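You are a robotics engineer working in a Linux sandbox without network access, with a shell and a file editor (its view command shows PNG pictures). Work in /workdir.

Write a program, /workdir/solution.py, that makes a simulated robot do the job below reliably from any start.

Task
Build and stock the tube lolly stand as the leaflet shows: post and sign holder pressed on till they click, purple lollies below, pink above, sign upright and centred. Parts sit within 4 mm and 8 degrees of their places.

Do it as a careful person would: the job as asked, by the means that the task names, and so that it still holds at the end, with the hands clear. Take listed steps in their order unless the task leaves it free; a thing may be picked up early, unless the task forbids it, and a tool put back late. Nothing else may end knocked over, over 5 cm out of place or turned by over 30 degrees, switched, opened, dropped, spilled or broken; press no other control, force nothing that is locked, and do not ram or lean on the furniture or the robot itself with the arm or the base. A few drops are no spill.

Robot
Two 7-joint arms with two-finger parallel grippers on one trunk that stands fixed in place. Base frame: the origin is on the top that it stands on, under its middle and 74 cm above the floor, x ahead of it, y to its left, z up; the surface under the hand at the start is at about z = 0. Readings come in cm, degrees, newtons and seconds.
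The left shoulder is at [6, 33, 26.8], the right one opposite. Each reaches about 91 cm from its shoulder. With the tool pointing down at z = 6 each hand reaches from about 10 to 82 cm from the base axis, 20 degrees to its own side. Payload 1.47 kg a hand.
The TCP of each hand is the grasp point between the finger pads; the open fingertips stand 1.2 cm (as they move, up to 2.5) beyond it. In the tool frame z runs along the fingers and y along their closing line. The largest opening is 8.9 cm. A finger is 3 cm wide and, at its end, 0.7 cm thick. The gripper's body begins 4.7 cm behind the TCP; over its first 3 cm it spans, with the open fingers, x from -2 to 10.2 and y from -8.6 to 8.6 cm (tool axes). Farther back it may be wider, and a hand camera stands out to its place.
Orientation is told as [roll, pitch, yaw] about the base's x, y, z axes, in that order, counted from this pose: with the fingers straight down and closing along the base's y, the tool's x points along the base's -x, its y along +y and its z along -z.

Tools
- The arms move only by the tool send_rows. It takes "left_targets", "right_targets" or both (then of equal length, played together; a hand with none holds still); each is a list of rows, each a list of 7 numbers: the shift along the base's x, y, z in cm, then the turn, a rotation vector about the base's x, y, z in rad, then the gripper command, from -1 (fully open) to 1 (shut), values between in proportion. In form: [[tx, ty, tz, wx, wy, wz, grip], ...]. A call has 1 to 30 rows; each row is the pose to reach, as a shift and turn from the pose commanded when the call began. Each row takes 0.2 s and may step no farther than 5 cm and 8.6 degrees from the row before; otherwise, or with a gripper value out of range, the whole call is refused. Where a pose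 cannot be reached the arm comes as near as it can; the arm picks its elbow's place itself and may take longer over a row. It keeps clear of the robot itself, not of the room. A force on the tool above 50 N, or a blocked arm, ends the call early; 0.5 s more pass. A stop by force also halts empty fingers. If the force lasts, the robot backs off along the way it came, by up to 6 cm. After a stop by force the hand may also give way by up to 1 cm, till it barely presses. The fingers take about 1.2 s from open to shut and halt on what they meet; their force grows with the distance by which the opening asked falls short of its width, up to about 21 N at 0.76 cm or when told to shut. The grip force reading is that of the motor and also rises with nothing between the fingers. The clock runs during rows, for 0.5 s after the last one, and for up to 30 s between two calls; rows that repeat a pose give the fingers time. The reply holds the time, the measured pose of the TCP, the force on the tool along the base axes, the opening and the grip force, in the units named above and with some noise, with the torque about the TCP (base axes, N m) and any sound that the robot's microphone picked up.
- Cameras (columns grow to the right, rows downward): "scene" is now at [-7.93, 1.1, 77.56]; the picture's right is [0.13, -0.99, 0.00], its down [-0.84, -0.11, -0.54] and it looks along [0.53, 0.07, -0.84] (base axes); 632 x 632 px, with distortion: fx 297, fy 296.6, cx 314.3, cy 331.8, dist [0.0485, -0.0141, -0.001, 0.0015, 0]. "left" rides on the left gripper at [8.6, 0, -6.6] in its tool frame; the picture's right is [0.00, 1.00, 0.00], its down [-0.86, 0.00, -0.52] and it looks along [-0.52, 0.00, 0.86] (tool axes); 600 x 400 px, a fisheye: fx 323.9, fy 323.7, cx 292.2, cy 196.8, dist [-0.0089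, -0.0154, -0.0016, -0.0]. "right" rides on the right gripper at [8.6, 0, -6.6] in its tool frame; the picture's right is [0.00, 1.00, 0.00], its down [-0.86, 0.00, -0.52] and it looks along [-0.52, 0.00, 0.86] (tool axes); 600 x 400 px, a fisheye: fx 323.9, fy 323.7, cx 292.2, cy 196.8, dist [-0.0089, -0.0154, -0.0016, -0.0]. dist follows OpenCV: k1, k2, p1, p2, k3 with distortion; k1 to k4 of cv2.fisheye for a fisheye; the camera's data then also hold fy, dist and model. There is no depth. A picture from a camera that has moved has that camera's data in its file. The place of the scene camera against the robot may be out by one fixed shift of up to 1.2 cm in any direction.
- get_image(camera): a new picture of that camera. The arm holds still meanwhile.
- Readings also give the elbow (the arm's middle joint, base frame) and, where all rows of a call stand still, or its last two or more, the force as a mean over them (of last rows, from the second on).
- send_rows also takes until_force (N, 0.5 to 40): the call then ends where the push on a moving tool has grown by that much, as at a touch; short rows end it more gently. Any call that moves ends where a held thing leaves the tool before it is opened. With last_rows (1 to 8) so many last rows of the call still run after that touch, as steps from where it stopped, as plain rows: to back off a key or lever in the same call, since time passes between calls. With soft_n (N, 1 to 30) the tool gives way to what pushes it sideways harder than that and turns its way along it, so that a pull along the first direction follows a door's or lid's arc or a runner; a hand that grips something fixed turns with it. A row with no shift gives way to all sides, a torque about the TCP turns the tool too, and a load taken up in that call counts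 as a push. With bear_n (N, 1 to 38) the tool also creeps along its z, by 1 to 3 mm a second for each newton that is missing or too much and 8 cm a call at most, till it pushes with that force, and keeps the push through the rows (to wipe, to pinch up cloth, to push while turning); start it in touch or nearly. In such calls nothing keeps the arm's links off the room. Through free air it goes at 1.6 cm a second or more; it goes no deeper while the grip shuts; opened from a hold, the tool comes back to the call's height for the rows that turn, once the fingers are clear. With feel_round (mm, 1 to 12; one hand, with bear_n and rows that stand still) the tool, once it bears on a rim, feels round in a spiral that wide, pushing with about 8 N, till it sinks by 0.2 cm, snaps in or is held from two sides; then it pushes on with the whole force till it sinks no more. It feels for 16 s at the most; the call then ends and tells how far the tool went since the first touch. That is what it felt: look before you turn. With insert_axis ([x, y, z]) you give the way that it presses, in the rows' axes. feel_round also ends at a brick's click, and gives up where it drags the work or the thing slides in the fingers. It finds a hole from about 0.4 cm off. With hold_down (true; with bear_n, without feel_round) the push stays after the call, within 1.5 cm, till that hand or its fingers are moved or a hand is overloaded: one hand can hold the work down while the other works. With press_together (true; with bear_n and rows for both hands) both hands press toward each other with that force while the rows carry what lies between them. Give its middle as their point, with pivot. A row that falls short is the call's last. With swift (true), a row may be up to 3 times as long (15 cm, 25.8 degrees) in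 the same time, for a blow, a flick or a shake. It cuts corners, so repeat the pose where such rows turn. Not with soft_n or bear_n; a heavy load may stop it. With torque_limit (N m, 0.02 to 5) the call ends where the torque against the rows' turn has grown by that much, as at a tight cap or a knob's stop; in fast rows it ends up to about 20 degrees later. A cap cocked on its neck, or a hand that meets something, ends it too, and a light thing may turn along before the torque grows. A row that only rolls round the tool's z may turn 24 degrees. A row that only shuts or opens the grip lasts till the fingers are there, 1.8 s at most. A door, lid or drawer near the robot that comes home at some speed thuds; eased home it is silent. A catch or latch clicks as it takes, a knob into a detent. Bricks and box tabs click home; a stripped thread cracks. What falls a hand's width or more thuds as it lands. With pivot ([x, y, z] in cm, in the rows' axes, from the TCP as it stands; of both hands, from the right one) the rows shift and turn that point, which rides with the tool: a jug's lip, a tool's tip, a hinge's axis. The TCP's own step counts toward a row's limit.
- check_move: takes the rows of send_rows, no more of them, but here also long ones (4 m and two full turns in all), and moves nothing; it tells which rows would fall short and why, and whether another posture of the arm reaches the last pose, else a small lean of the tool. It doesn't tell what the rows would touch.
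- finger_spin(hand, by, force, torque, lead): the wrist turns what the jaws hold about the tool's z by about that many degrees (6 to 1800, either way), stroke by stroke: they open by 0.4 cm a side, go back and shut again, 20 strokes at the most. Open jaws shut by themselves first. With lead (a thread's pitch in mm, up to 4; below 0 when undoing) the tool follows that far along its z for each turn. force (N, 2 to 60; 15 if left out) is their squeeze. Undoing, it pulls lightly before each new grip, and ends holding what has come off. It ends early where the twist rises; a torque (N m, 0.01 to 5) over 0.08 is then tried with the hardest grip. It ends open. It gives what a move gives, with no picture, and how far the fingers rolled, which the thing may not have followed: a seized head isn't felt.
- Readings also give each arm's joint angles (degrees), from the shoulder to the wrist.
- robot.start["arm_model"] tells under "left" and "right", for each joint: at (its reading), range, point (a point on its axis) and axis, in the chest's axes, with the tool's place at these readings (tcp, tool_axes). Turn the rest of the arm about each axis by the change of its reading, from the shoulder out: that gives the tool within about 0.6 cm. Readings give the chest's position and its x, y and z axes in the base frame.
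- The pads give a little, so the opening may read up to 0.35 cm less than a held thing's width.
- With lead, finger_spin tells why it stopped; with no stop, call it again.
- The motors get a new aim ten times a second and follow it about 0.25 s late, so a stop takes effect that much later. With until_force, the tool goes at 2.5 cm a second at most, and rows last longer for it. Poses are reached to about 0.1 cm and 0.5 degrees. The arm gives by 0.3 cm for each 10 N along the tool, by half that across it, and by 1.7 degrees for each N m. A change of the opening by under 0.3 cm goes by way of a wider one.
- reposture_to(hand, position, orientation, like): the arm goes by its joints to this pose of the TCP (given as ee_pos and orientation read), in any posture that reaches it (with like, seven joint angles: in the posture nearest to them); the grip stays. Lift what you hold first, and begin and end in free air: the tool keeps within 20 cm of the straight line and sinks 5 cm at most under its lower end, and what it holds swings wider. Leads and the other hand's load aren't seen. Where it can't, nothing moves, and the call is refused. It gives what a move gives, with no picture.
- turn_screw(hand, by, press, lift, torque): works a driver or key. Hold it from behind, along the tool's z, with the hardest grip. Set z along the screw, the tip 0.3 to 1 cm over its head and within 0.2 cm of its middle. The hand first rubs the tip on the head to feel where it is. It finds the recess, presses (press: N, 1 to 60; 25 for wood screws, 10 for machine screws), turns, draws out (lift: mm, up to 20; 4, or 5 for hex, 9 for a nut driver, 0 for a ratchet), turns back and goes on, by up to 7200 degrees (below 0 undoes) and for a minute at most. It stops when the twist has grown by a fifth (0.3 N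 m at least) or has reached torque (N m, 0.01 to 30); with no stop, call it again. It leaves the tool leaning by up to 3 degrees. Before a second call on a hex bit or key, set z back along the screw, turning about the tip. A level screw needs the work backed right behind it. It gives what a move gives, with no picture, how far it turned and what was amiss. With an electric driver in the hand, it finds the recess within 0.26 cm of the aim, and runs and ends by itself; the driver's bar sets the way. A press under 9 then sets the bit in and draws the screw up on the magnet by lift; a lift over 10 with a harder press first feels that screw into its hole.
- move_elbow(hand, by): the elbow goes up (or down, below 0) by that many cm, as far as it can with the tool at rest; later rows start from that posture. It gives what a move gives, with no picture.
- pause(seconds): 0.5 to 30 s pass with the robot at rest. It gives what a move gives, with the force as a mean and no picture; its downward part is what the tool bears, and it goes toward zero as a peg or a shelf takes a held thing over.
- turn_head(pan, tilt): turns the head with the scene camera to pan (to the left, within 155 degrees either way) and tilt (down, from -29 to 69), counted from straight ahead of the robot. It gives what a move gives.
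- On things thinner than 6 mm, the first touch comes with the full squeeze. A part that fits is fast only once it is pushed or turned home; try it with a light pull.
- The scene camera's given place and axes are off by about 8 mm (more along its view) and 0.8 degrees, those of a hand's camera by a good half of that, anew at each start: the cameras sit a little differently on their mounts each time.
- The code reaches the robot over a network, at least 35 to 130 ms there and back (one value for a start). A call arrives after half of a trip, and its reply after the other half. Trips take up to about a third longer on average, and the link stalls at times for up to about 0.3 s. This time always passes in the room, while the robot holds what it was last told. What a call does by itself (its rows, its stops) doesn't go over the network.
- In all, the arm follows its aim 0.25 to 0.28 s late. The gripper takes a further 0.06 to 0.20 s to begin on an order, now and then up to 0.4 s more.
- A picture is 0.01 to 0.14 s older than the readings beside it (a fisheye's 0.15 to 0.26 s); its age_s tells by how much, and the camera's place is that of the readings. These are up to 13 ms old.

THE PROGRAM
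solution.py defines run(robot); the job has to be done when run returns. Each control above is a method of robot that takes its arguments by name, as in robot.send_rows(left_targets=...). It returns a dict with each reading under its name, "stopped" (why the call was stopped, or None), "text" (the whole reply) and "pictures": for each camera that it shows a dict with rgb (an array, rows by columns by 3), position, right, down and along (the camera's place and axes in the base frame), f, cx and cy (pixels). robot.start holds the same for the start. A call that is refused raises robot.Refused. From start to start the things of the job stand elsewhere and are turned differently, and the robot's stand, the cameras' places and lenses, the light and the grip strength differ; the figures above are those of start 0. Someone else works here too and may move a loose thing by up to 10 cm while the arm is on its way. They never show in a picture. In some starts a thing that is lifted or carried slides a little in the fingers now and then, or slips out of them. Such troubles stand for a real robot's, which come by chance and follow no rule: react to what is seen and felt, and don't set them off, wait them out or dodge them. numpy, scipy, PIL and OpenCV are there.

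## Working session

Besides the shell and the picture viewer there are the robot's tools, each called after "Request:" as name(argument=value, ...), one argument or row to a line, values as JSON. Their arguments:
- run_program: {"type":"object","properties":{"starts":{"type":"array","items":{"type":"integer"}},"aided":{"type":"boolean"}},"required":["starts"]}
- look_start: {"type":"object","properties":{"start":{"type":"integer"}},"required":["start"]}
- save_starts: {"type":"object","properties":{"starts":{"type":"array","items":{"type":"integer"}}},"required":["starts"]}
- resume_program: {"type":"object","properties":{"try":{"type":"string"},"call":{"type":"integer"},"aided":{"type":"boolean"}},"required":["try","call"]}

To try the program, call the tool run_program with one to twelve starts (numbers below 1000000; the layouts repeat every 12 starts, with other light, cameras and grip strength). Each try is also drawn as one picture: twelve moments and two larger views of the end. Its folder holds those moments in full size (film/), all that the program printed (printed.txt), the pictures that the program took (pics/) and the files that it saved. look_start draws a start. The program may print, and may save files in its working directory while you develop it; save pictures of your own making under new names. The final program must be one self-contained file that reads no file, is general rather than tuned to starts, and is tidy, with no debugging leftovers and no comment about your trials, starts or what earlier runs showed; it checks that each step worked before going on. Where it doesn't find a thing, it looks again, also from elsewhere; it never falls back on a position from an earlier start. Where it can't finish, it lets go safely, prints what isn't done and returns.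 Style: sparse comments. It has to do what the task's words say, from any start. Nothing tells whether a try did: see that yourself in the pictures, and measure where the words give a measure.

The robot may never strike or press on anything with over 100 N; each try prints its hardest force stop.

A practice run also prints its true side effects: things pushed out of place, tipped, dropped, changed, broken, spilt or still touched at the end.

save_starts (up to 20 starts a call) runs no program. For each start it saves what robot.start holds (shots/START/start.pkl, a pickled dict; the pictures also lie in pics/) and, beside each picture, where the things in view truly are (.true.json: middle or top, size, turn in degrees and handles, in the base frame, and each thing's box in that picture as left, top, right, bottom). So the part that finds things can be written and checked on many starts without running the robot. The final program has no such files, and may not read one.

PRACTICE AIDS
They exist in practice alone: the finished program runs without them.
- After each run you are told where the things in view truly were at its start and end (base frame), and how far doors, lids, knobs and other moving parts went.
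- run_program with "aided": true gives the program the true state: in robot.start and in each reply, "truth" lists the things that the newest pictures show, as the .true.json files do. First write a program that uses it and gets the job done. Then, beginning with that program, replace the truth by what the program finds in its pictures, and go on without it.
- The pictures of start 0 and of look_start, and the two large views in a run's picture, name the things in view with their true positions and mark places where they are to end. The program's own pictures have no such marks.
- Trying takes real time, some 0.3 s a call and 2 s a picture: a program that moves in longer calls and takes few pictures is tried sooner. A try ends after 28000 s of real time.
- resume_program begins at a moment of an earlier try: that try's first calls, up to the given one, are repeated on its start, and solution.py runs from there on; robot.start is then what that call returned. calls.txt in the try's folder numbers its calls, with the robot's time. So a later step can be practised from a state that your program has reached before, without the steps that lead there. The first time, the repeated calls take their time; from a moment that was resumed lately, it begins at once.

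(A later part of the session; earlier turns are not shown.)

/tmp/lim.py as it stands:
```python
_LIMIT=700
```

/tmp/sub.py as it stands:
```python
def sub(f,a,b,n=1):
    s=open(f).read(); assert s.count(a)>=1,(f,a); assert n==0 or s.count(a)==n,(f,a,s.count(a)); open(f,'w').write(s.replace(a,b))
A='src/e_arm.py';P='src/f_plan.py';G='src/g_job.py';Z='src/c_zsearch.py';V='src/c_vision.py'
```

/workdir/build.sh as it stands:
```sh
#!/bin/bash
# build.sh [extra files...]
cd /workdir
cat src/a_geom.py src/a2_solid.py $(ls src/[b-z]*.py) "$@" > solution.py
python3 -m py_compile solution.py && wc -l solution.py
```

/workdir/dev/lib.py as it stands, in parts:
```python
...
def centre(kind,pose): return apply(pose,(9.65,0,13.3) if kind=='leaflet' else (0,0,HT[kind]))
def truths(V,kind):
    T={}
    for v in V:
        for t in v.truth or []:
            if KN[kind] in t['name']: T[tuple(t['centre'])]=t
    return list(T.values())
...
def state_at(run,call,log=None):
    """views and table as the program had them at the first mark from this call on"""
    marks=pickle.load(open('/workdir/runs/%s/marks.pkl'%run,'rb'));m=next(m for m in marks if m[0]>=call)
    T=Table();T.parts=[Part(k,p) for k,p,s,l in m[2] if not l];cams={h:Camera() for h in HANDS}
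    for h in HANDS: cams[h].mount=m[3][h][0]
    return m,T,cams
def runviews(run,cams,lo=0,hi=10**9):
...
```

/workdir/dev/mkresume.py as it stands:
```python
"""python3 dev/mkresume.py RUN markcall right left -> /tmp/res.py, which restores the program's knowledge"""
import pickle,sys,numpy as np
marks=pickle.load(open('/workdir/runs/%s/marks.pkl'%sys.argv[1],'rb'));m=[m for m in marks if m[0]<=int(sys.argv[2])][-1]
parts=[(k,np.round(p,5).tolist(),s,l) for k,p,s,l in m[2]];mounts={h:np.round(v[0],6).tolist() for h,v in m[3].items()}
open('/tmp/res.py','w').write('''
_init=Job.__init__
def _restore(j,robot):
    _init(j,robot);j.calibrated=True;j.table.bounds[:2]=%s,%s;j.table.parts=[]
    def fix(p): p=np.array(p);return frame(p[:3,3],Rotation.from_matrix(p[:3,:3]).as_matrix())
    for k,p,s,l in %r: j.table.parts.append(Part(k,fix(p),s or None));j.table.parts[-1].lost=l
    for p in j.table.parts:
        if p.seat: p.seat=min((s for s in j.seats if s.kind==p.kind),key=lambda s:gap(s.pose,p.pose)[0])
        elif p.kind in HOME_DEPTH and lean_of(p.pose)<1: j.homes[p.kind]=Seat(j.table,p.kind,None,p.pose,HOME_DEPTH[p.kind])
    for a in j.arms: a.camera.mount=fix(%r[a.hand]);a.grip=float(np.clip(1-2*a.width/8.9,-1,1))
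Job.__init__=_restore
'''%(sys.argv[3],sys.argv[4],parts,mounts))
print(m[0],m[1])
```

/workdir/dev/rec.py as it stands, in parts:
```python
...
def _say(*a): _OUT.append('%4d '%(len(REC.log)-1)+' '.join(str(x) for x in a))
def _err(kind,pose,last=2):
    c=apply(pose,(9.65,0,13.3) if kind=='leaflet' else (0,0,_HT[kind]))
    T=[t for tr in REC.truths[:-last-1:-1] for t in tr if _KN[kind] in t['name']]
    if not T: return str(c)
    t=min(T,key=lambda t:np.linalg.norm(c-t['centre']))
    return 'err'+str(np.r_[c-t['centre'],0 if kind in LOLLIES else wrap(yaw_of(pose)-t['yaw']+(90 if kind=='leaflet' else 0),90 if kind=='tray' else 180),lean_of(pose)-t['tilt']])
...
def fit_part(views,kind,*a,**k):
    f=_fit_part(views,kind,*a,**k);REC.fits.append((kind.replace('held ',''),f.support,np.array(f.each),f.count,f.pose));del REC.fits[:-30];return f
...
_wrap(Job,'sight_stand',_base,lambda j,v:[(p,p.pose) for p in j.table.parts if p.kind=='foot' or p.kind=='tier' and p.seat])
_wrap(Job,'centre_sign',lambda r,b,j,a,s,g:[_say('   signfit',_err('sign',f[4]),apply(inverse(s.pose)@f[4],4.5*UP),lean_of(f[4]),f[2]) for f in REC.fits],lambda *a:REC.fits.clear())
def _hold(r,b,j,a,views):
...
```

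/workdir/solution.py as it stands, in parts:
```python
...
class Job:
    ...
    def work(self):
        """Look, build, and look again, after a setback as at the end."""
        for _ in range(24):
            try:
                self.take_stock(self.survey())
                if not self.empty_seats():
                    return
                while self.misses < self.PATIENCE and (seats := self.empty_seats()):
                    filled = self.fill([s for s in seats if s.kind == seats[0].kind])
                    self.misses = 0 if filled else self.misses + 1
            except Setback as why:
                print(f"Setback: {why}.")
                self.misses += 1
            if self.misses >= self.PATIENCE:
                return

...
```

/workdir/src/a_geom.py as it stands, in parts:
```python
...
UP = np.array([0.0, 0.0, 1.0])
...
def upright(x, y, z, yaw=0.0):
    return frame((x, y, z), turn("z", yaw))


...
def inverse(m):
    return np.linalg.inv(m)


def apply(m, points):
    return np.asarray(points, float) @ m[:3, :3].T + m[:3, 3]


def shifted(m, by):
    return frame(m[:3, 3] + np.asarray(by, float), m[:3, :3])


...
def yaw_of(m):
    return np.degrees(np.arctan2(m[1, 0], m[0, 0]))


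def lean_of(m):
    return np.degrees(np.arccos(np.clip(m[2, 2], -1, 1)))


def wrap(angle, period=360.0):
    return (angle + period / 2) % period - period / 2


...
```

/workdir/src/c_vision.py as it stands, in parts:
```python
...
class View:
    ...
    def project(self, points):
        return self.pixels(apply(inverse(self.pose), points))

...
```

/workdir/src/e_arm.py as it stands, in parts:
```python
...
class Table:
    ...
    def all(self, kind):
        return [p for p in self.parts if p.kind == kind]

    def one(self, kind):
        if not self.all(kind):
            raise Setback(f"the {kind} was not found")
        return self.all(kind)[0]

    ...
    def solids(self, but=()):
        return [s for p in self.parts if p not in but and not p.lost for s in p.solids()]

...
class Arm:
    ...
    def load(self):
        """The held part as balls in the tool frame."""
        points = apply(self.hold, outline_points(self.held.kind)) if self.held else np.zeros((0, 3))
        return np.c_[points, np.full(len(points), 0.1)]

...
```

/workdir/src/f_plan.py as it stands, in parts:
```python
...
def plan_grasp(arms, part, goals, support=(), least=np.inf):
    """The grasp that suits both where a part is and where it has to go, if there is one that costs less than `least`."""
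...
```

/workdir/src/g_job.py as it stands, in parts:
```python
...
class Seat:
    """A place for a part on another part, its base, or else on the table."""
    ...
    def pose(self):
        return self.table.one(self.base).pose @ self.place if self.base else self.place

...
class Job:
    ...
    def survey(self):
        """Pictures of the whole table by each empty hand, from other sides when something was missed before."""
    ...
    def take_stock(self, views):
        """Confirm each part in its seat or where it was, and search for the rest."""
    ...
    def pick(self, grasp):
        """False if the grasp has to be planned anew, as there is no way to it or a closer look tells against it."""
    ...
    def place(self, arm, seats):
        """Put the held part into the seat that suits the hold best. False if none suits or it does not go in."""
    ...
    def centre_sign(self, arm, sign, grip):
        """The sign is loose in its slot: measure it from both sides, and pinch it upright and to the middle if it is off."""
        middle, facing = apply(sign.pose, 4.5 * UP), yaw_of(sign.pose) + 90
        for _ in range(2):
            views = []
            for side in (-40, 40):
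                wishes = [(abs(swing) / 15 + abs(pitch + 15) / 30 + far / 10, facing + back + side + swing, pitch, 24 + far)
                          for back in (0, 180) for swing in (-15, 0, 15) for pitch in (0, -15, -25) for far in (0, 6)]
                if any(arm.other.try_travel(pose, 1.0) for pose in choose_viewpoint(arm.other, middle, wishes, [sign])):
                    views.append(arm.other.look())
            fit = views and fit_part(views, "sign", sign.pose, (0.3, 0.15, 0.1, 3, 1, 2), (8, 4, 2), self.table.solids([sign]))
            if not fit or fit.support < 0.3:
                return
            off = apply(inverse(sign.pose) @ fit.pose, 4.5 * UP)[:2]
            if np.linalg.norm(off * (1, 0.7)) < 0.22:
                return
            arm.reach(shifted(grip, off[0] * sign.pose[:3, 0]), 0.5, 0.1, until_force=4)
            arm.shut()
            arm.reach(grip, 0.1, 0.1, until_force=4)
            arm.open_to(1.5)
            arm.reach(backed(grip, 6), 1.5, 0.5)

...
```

```bash
cd /workdir; cut -c1-190 runs/028_start44/dev.txt | grep -A16 "PICK sign"; for f in runs/02[0-4]*/dev.txt; do grep -h signfit $f | cut -c1-140; done | tail -32
```

```text
 155 PICK sign right [ 11.62 -14.15   0.6 ] lean 0 cost 2.0 pitch 15
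 168    hover err[ 0.09 -0.1   0.   -0.42  0.  ] sup [0.77 0.44 0.  ] n 378
 171    picked True w 0.3
 178    base foot err[ 0.01  0.13  0.   -0.38  0.  ] sup [0.4  0.45] n231 moved 0.00 0.0
 178    base tier err[ 0.01  0.13 -0.   -2.38  0.  ] sup [0.36 0.24] n486 moved 0.00 0.0
 178    hold  err[ 0.04 -0.01  0.14 -0.33  0.18] sup [0.99 0.89] n272 tip moved [-0.01  0.02 -0.09] swing -0.2
 180    push True off [0.04 0.1  0.03] F [-0.6 -0.3  5.2]
 188    signfit err[-0.04 -0.17 -0.04 -0.12  0.84] [-0.   -0.04  4.41] 0.8447173277330078 [0.85]
 188    placed True seat err[ 0.01 -0.17  0.05 -0.38  0.  ] sup [0.85] n278
 219 STOCK 11 views; edges [-61.  57.  66.] 
 219       missing [] empty 0
 386    signfit err[-0.16  0.17 -0.02 -1.15  0.4 ] [0.03 0.22 4.53] 0.40123383435780524 [0.81]
 503    signfit err[-0.3   0.21 -0.01 -0.73 -0.57] [0.17 0.33 4.54] 0.4297627092177942 [0.81]
 503    signfit err[-0.26  0.1  -0.01 -0.97 -0.73] [0.06 0.28 4.54] 0.2721210938118666 [0.82]
 503    signfit err[-0.27  0.11 -0.01 -0.92 -0.73] [0.06 0.29 4.54] 0.26659977998025924 [0.82]
 473    signfit err[ 0.15 -0.25  0.15 -0.13  0.45] [-0.18 -0.17  4.6 ] 0.4542314804534555 [0.8  0.84]
 473    signfit err[ 0.08 -0.    0.13 -0.06  0.44] [ 0.06 -0.07  4.58] 0.4392772144196493 [0.8  0.81]
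 465    signfit err[-0.13  0.09  0.03 -0.71 -0.48] [0.19 0.23 4.48] 0.5201971460870449 [0.8]
 465    signfit err[-0.01 -0.07  0.01 -1.2  -0.02] [0.02 0.14 4.46] 0.9769654825369228 [0.82]
 396    signfit err[-0.1  -0.05 -0.04 -1.12  0.91] [0.06 0.03 4.41] 0.9057728747422796 [0.79]
 478    signfit err[-0.16 -0.23  0.03 -0.13  0.65] [ 0.29 -0.1   4.48] 0.648491672389327 [0.82]
 478    signfit err[-0.14  0.09 -0.01 -0.09  1.22] [-0.04 -0.06  4.44] 1.2215076361995671 [0.81]
 391    signfit err[-0.16  0.02 -0.   -0.61  0.76] [-0.02  0.05  4.45] 0.7582756904848093 [0.76]
 415    signfit err[-0.3   0.15 -0.01 -0.56 -0.72] [ 0.18 -0.28  4.44] 0.2821098083002457 [0.85]
 415    signfit err[-0.12  0.11 -0.   -0.31 -0.94] [-0.   -0.24  4.45] 0.06112881838676623 [0.86]
 415    signfit err[-0.11  0.13  0.01 -0.38 -0.75] [-0.01 -0.26  4.46] 0.25367331445638663 [0.87]
 386    signfit err[-0.16  0.13  0.   -1.06  0.84] [0.15 0.1  4.45] 0.8439989388323424 [0.79]
 581    signfit err[-0.29  0.07 -0.17 -1.11  0.51] [0.16 0.03 4.48] 1.5115504129137418 [0.84]
 399    signfit err[-0.11  0.   -0.03 -0.95 -0.49] [-0.01  0.21  4.42] 0.51433516654876 [0.84]
 376    signfit err[ 0.02  0.04  0.09 -0.34 -0.38] [-0.05  0.17  4.54] 0.6171166751099436 [0.84 0.85]
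 450    signfit err[-0.21  0.04 -0.05 -0.63  0.89] [0.13 0.16 4.4 ] 0.8863230842337261 [0.84]
 409    signfit err[-0.02  0.2   0.02  0.51  0.69] [ 0.01 -0.07  4.47] 0.6854500288257457 [0.83]
 374    signfit err[-0.24  0.19 -0.02 -0.78  0.51] [-0.04  0.2   4.53] 0.5094081751473097 [0.82]
 481    signfit err[-0.27  0.19 -0.03 -0.6  -0.45] [0.13 0.33 4.52] 0.5484499169951494 [0.83]
 481    signfit err[-0.25  0.16 -0.01 -1.17 -0.17] [-0.1   0.4   4.54] 0.8315699110802269 [0.82]
 399    signfit err[ 0.06 -0.    0.12  0.61  0.26] [-0.05 -0.01  4.57] 0.2608972973602497 [0.78 0.8 ]
 395    signfit err[ 0.08 -0.04  0.13 -0.29  0.47] [-0.01  0.07  4.58] 0.4677828208400363 [0.84 0.79]
 372    signfit err[-0.11  0.03 -0.03 -1.14  0.27] [0.07 0.04 4.42] 1.2698017038985467 [0.83]
 472    signfit err[-0.18  0.15  0.02 -0.19  0.15] [ 0.14 -0.19  4.47] 0.146842437125053 [0.83]
```

```bash
cd /workdir; cat > dev/finals.py <<'E'
import pickle,glob,os,sys,numpy as np
for d in sorted(glob.glob('/workdir/runs/0*')):
    if int(os.path.basename(d)[:3])<int(sys.argv[1]) or not os.path.exists(d+'/log.pkl'): continue
    log=pickle.load(open(d+'/log.pkl','rb'));T={}
    for n,k,r in log[-45:]:
        if n=='get_image':
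            for t in r.get('truth') or []: T[t['name']]=t
    if 'stand sign' in T and T['stand sign']['centre'][2]>20:
        s=T['stand sign'];a=np.radians(s['yaw']);R=np.array([[np.cos(a),np.sin(a)],[-np.sin(a),np.cos(a)]]);f=np.array(T['weighted stand foot']['centre'][:2])
        print(os.path.basename(d),*['%s %s t%d'%(n[-6:],np.round(R@(np.array(T[n]['centre'][:2])-f),2),T[n]['tilt']) for n in ('stand sign','sign holder','upper tier') if n in T],s['centre'][2])
E
python3 dev/finals.py 17; ls runs/028_start44
```

```text
017_start1 d sign [0.2 0.3] t3 holder [0. 0.] t1 r tier [0. 0.] t0 25.8
017_start9 d sign [ 0.1 -0.1] t1 holder [0. 0.] t0 r tier [0.1 0. ] t0 25.9
020_start12 d sign [ 0.11 -0.09] t0 holder [0. 0.] t0 r tier [0.1  0.01] t0 25.9
020_start13 d sign [-0.  -0.2] t1 holder [-0.  -0.1] t1 r tier [-0.1  0. ] t0 25.9
020_start15 d sign [-0.11  0.09] t0 holder [-0.01  0.1 ] t0 r tier [-0.01  0.1 ] t0 25.8
020_start17 d sign [0. 0.] t0 holder [0. 0.] t0 r tier [-0.01 -0.1 ] t0 25.8
020_start18 d sign [-0.09  0.11] t0 holder [0. 0.] t0 r tier [0. 0.] t0 25.8
020_start20 d sign [-0.19  0.11] t1 holder [0. 0.] t1 r tier [0. 0.] t0 25.8
020_start21 d sign [0.1 0.1] t0 holder [0.  0.1] t0 r tier [ 0.1 -0. ] t0 25.8
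020_start22 d sign [0.1 0.2] t1 holder [0.  0.1] t1 r tier [0. 0.] t0 25.8
020_start23 d sign [-0.1   0.02] t0 holder [0. 0.] t0 r tier [0. 0.] t0 25.8
021_start25 d sign [-0.1  0.2] t1 holder [0.  0.1] t1 r tier [0. 0.] t0 26.0
021_start26 d sign [ 0.  -0.1] t1 holder [0. 0.] t1 r tier [0. 0.] t0 25.8
021_start28 d sign [-0.1  0.1] t1 holder [-0.1 -0. ] t1 r tier [-0.1 -0. ] t0 25.8
023_start25 d sign [-0.1  0. ] t0 holder [0. 0.] t0 r tier [-0.  -0.1] t0 25.8
023_start31 d sign [0. 0.] t0 holder [0. 0.] t0 r tier [-0.1  -0.01] t0 25.8
024_start36 d sign [0.1  0.01] t0 holder [0. 0.] t0 r tier [-0.01  0.1 ] t0 25.9
024_start38 d sign [ 0.11 -0.2 ] t1 holder [0. 0.] t1 r tier [0. 0.] t0 25.9
024_start39 d sign [0. 0.] t0 holder [0. 0.] t0 r tier [-0.01  0.1 ] t0 25.8
024_start40 d sign [-0.1 -0. ] t0 holder [0. 0.] t0 r tier [0. 0.] t0 25.8
024_start42 d sign [-0.09  0.11] t1 holder [0. 0.] t1 r tier [0. 0.] t0 25.8
024_start46 d sign [0.  0.1] t0 holder [0.  0.1] t0 r tier [0. 0.] t0 25.8
028_start44 d sign [-0.3   0.02] t0 holder [0. 0.] t0 r tier [0. 0.] t0 25.8
calls.txt
dev.txt
film
film.png
log.pkl
marks.pkl
pics
printed.txt
solution.py
```

```bash
cd /workdir; cat > dev/t_sign.py <<'E'
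exec(open('/workdir/dev/lib.py').read())
import re
R=[]
for d in sorted(glob.glob('/workdir/runs/02[0-48]*')):
    run=os.path.basename(d)
    if not os.path.exists(d+'/dev.txt'): continue
    c=[int(l.split()[0]) for l in open(d+'/dev.txt') if 'signfit' in l]
    if not c: continue
    m,T,cams=state_at(run,c[-1]);V=runviews(run,cams,c[-1]-4,c[-1])
    S=T.one('sign');H=T.one('holder');TI=T.one('tier')
    V=[v for v in V if 20<np.linalg.norm(v.pose[:3,3]-centre('sign',S.pose))<33 and np.linalg.norm(v.project(centre('sign',S.pose))-v.centre)<30 and v.state[v.hand+'_width']>5]
    if not V or not truths(V,'holder'): continue
    V=V[-2:]
    f=fit_part(V,'sign',S.pose,(0.3,0.15,0.1,3,1,2),(8,4,2),T.solids([S]))
    Rm=S.pose[:3,:3].T;ts=np.array(truths(V,'sign')[-1]['centre']);th=np.array(truths(V,'holder')[-1]['centre'])
    true=Rm@(ts-th);v0=Rm@(centre('sign',f.pose)-centre('sign',S.pose))
    base=S.pose;S.pose=f.pose
    h=fit_part(V,'holder',H.pose,(0.15,0.15,0.1,0,0,0),(4,2),T.solids([H]));dh=Rm@(h.pose-H.pose)[:3,3]
    t=fit_part(V,'tier',TI.pose,(0.15,0.15,0.1,0,0,0),(4,2),T.solids([TI]));dt=Rm@(t.pose-TI.pose)[:3,3]
    look=[round(wrap(np.degrees(np.arctan2(*(Rm@v.pose[:3,2])[:2])),180)) for v in V]
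    print(run,look,'true',true[:2],'v0',v0[:2],'dh',dh[:2],'%.2f %d'%(h.support,h.count),'dt',dt[:2],'%.2f'%t.support)
    R.append([(v0-true)[:2],(v0-dh-true)[:2],(v0-dt-true)[:2]])
print(np.sqrt((np.array(R)**2).mean(0)))
E
python3 dev/t_sign.py
```

```text
020_start12 [22, 40] true [-0.11  0.09] v0 [-0.08  0.11] dh [0.07 0.08] 0.40 125 dt [0.01 0.03] 0.36
020_start15 [-40] true [0.1  0.01] v0 [ 0.22 -0.24] dh [ 0.01 -0.07] 0.45 48 dt [-0.17  0.03] 0.36
020_start17 [40] true [0. 0.] v0 [0.02 0.14] dh [-0.07  0.08] 0.29 44 dt [0.01 0.04] 0.33
020_start18 [33, 40] true [ 0.09 -0.11] v0 [ 0.03 -0.01] dh [ 0.01 -0.02] 0.40 91 dt [-0.   -0.06] 0.28
020_start20 [-40] true [-0.19  0.11] v0 [-0.03 -0.07] dh [ 0.1  -0.01] 0.46 49 dt [-0.06  0.16] 0.28
020_start21 [15, 40] true [-0.1 -0. ] v0 [-0.06  0.03] dh [0.02 0.02] 0.35 132 dt [ 0.01 -0.  ] 0.31
020_start23 [40] true [ 0.1  -0.02] v0 [0.15 0.1 ] dh [0.07 0.02] 0.32 45 dt [ 0.05 -0.02] 0.36
021_start25 [30, 41] true [ 0.1 -0.1] v0 [ 0.07 -0.05] dh [0.04 0.07] 0.33 97 dt [-0.07 -0.06] 0.33
021_start26 [27, 40] true [-0.   0.1] v0 [-0.06  0.14] dh [0.05 0.06] 0.43 105 dt [-0.01 -0.08] 0.33
021_start28 [54, -41] true [-0.   0.1] v0 [-0.05  0.17] dh [0.06 0.08] 0.37 100 dt [0.02 0.14] 0.34
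023_start25 [30, 40] true [0.1 0. ] v0 [0.04 0.08] dh [-0.01  0.04] 0.43 109 dt [ 0.12 -0.  ] 0.33
023_start31 [-3, -40] true [0. 0.] v0 [-0.04 -0.03] dh [-0.04 -0.02] 0.38 141 dt [-0.   -0.04] 0.38
024_start36 [22, 40] true [-0.1  -0.01] v0 [-0.16  0.06] dh [0.01 0.08] 0.30 115 dt [ 0.01 -0.01] 0.32
024_start39 [-40] true [0. 0.] v0 [ 0.06 -0.13] dh [ 0.05 -0.01] 0.21 48 dt [-0.13  0.1 ] 0.26
024_start40 [55, -40] true [-0.1 -0. ] v0 [-0.01  0.07] dh [0.03 0.03] 0.32 98 dt [-0.01 -0.04] 0.24
024_start42 [33, 40] true [ 0.09 -0.11] v0 [ 0.01 -0.02] dh [0.01 0.02] 0.33 92 dt [-0.08 -0.14] 0.34
024_start46 [1, -40] true [0. 0.] v0 [ 0.01 -0.06] dh [-0.05  0.01] 0.43 137 dt [0.   0.02] 0.34
028_start44 [-42, -41] true [-0.3   0.02] v0 [-0.01 -0.03] dh [0.13 0.04] 0.47 92 dt [-0.06  0.2 ] 0.33
[[0.1  0.1 ]
 [0.08 0.08]
 [0.14 0.16]]
```

```bash
cd /workdir; cat > /tmp/e.py <<'E'
exec(open('/tmp/sub.py').read())
sub(G,"""        middle, facing = apply(sign.pose, 4.5 * UP), yaw_of(sign.pose) + 90
""","""        holder, middle, facing = self.table.one("holder"), apply(sign.pose, 4.5 * UP), yaw_of(sign.pose) + 90
""")
sub(G,"""            off = apply(inverse(sign.pose) @ fit.pose, 4.5 * UP)[:2]
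            if np.linalg.norm(off * (1, 0.7)) < 0.22:
""","""            slot = fit_part(views, "holder", holder.pose, (0.15, 0.15, 0.1, 0, 0, 0), (4, 2), self.table.solids([holder])).pose
            off = apply(inverse(shifted(sign.pose, (slot - holder.pose)[:3, 3])) @ fit.pose, 4.5 * UP)[:2]
            if np.linalg.norm(off * (1, 0.7)) < 0.18:
""")
sub('dev/rec.py',"lean_of(f[4]),f[2]) for f in REC.fits]","round(lean_of(f[4]),1),f[2]) if f[0]=='sign' else _say('      slot',_err('holder',f[4])) for f in REC.fits]")
E
python3 /tmp/e.py; python3 dev/mkresume.py 028_start44 219 -61 57; cat > /tmp/exp.py <<'E'

_work=Job.work
def _w(j):
    j.take_stock(j.survey())
    for p in sorted(j.table.all('purple'),key=lambda p:p.pose[0,3])[::2]:
        p.seat=None;seats=[Seat(j.table,'purple',None,upright(30+p.pose[0,3]/4,14,0),0.0)]
        g=plan_grasp(j.arms,p,[seats[0].pose]);_say('take out',p.pose[:3,3],g and g.total)
        if g:
            try: j.pick(g) and j.place(g.arm,seats)
            except Setback as e: _say('exp setback',e)
    _work(j)
Job.work=_w
E
./build.sh dev/rec.py /tmp/lim.py /tmp/res.py /tmp/exp.py; tail -2 runs/028_start44/calls.txt
```

```text
219 stock
1933 solution.py
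501 1198.7 s get_image
502 1200.7 s reposture_to
```

Request:
resume_program(
  try="028_start44",
  call=502,
  aided=true,
)

```text
start 44: the program ran to its end; ended at 1593 s after 157 calls; force stops 0; side effects: none; picture: runs/029_start44/film.png
truly, at the start (base frame, cm): weighted stand foot middle [39.3, -5.7, 1.9], turned -86.0 degrees; upper tier middle [13.4, 19.2, 1.2], turned -12.0 degrees; stand sign middle [11.6, -14.1, 5.1], turned -86.0 degrees; purple tube lolly middle [42.3, 7.1, 4.0], turned 139.0 degrees; purple tube lolly middle [51.9, 38.3, 4.0], turned 41.0 degrees; purple tube lolly middle [44.1, 14.4, 4.0], turned 100.0 degrees; purple tube lolly middle [37.1, 7.5, 4.0], turned -16.0 degrees; pink tube lolly middle [24.9, -11.7, 4.0], turned -74.0 degrees; pink tube lolly middle [32.8, -22.7, 4.0], turned -56.0 degrees; pink tube lolly middle [37.1, -51.0, 4.0], turned -114.0 degrees; pink tube lolly middle [21.8, -38.3, 4.0], turned -151.0 degrees; stand post middle [20.1, 6.1, 8.2], turned -129.0 degrees; sign holder middle [22.5, -17.7, 3.9], turned -73.0 degrees; strawberry lolly tray middle [33.0, -35.0, 1.1], turned -90.0 degrees; leaflet middle [61.4, -8.1, 13.3], turned -91.0 degrees; parts block middle [17.9, 3.3, 1.3], turned -129.0 degrees
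truly, at the end (base frame, cm): weighted stand foot middle [39.3, -5.8, 1.9], turned -86.0 degrees; upper tier middle [39.3, -5.8, 13.8], turned -86.0 degrees; stand sign middle [39.3, -5.5, 25.8], turned -86.0 degrees; purple tube lolly middle [32.7, -6.1, 5.8], turned 34.0 degrees; purple tube lolly middle [39.7, -12.3, 5.8], turned -150.0 degrees; purple tube lolly middle [38.9, 0.9, 5.8], turned 85.0 degrees; purple tube lolly middle [45.9, -5.3, 5.8], turned -27.0 degrees; pink tube lolly middle [36.2, -3.1, 17.0], turned -171.0 degrees; pink tube lolly middle [36.6, -8.8, 17.0], turned -36.0 degrees; pink tube lolly middle [42.3, -8.5, 17.0], turned -171.0 degrees; pink tube lolly middle [42.0, -2.7, 17.0], turned -102.0 degrees; stand post middle [39.3, -5.8, 9.4], turned -86.0 degrees; sign holder middle [39.3, -5.7, 19.0], turned -87.0 degrees; strawberry lolly tray middle [33.0, -35.0, 1.1], turned -90.0 degrees; grape lolly tray middle [33.0, 29.0, 1.1], turned -90.0 degrees; leaflet middle [61.4, -8.1, 13.3], turned -91.0 degrees
The stand is built and stocked.
calls 158, real 295 s, cpu 58 s
```

```bash
cd /workdir; cut -c1-150 runs/029_start44/dev.txt | grep -v " base "
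```

```text
  29 STOCK 11 views; edges [-61.  57.  66.] 
  29       rest  [ 11.62 -14.15   0.  ] lean 0 [ 11.62 -14.15   1.  ]
  29       missing [] empty 0
  29 take out [32.72 -6.08  1.8 ] 3.8142325101298784
  29 PICK purple left [32.72 -6.08  1.8 ] lean 0 cost 3.8 pitch 30
  36    hover err[ 0.    0.04 -0.    0.    0.  ] sup [0.84] n 125
  39    picked True w 2.12
  48    hold  err[0.04 0.03 0.02 0.   1.08] sup [0.72 0.59] n175 tip moved [-0.08 -0.03  0.02] swing -1.0
  51    push True off [0.03 0.07 0.04] F [-0.5  0.6  2.9]
  53    placed True  err[-0.12  0.   -2.    0.    0.  ] sup [0.49 0.44] n181
  53 take out [ 39.72 -12.25   1.8 ] 13.676158769772904
  53 PICK purple right [ 39.72 -12.25   1.8 ] lean 0 cost 13.7 pitch 30
  63    hover err[ 0.05 -0.   -0.    0.    0.  ] sup [0.84] n 81
  66    picked True w 2.13
  68    placed False  err[-0.06 -0.15  3.4   0.    0.13] sup [0.84] n81
  85 STOCK 5 views; edges [-61.  57.  66.] 
  85       purple  [ 43.66 -33.02  32.48] lean 30 err[ 0.06 -0.    0.05  0.    0.  ]
  85       missing [] empty 2
  90    hold  err[-0.05  0.02  0.08  0.    1.02] sup [0.83 0.8 ] n135 tip moved [-0.1   0.04 -0.01] swing -1.1
  95    push True off [ 0.08 -0.05  0.06] F [-0.6 -1.7  2.9]
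  99    placed True seat err[0.02 0.02 0.   0.   0.  ] sup [0.71 0.88] n137
  99 PICK purple right [38.3  14.08  0.  ] lean 0 cost 5.9 pitch 45
 107    hover err[-0.   -0.08  0.    0.    0.  ] sup [0.9] n 55
 110    picked True w 2.12
 119    hold  err[ 0.05 -0.04 -0.01  0.    0.49] sup [0.83 0.71] n139 tip moved [-0.03 -0.04 -0.01] swing -0.5
 121    push True off [ 0.05 -0.06  0.01] F [-1.6 -1.6  5.5]
 125    placed True seat err[0.02 0.05 0.   0.   0.  ] sup [0.59 0.57] n171
 157 STOCK 11 views; edges [-61.  57.  66.] 
 157       missing [] empty 0
```

```bash
cd /workdir; grep -H "slipped out" runs/0*/dev.txt | grep "! " | cut -c1-130 | awk '{k=$1; if(!(k in s)||s[k]<3){s[k]++;print}}'; echo; grep -H "not where it was" runs/0*/dev.txt | cut -c1-130 | awk '{k=$1; if(!(k in s)||s[k]<2){s[k]++;print}}'; ls -d runs/0{17,20,21,23,24}* | wc -l
```

```text
runs/013_start0/dev.txt:  83   ! place the purple slipped out of the fingers
runs/017_start1/dev.txt: 211   ! place the tier slipped out of the fingers
runs/020_start19/dev.txt:  84   ! place the purple slipped out of the fingers
runs/020_start20/dev.txt: 112   ! place the purple slipped out of the fingers
runs/024_start38/dev.txt: 142   ! place the purple slipped out of the fingers

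runs/021_start25/dev.txt: 270   ! pick the holder part is not where it was
runs/021_start25/dev.txt: 318   ! pick the holder part is not where it was
33
```

```bash
cd /workdir; cat > /tmp/e.py <<'E'
exec(open('/tmp/sub.py').read())
sub(G,"""            except Setback as why:
                print(f"Setback: {why}.")
""","""            except (Setback, ValueError, cv2.error) as why:  # a fit without usable edges is a setback too
                print(f"Setback: {why}.")
""")
E
python3 /tmp/e.py; echo "_LIMIT=1000" > /tmp/lim.py; ./build.sh dev/rec.py /tmp/lim.py; python3 -m pyflakes solution.py 2>/dev/null | head
```

```text
1910 solution.py
```

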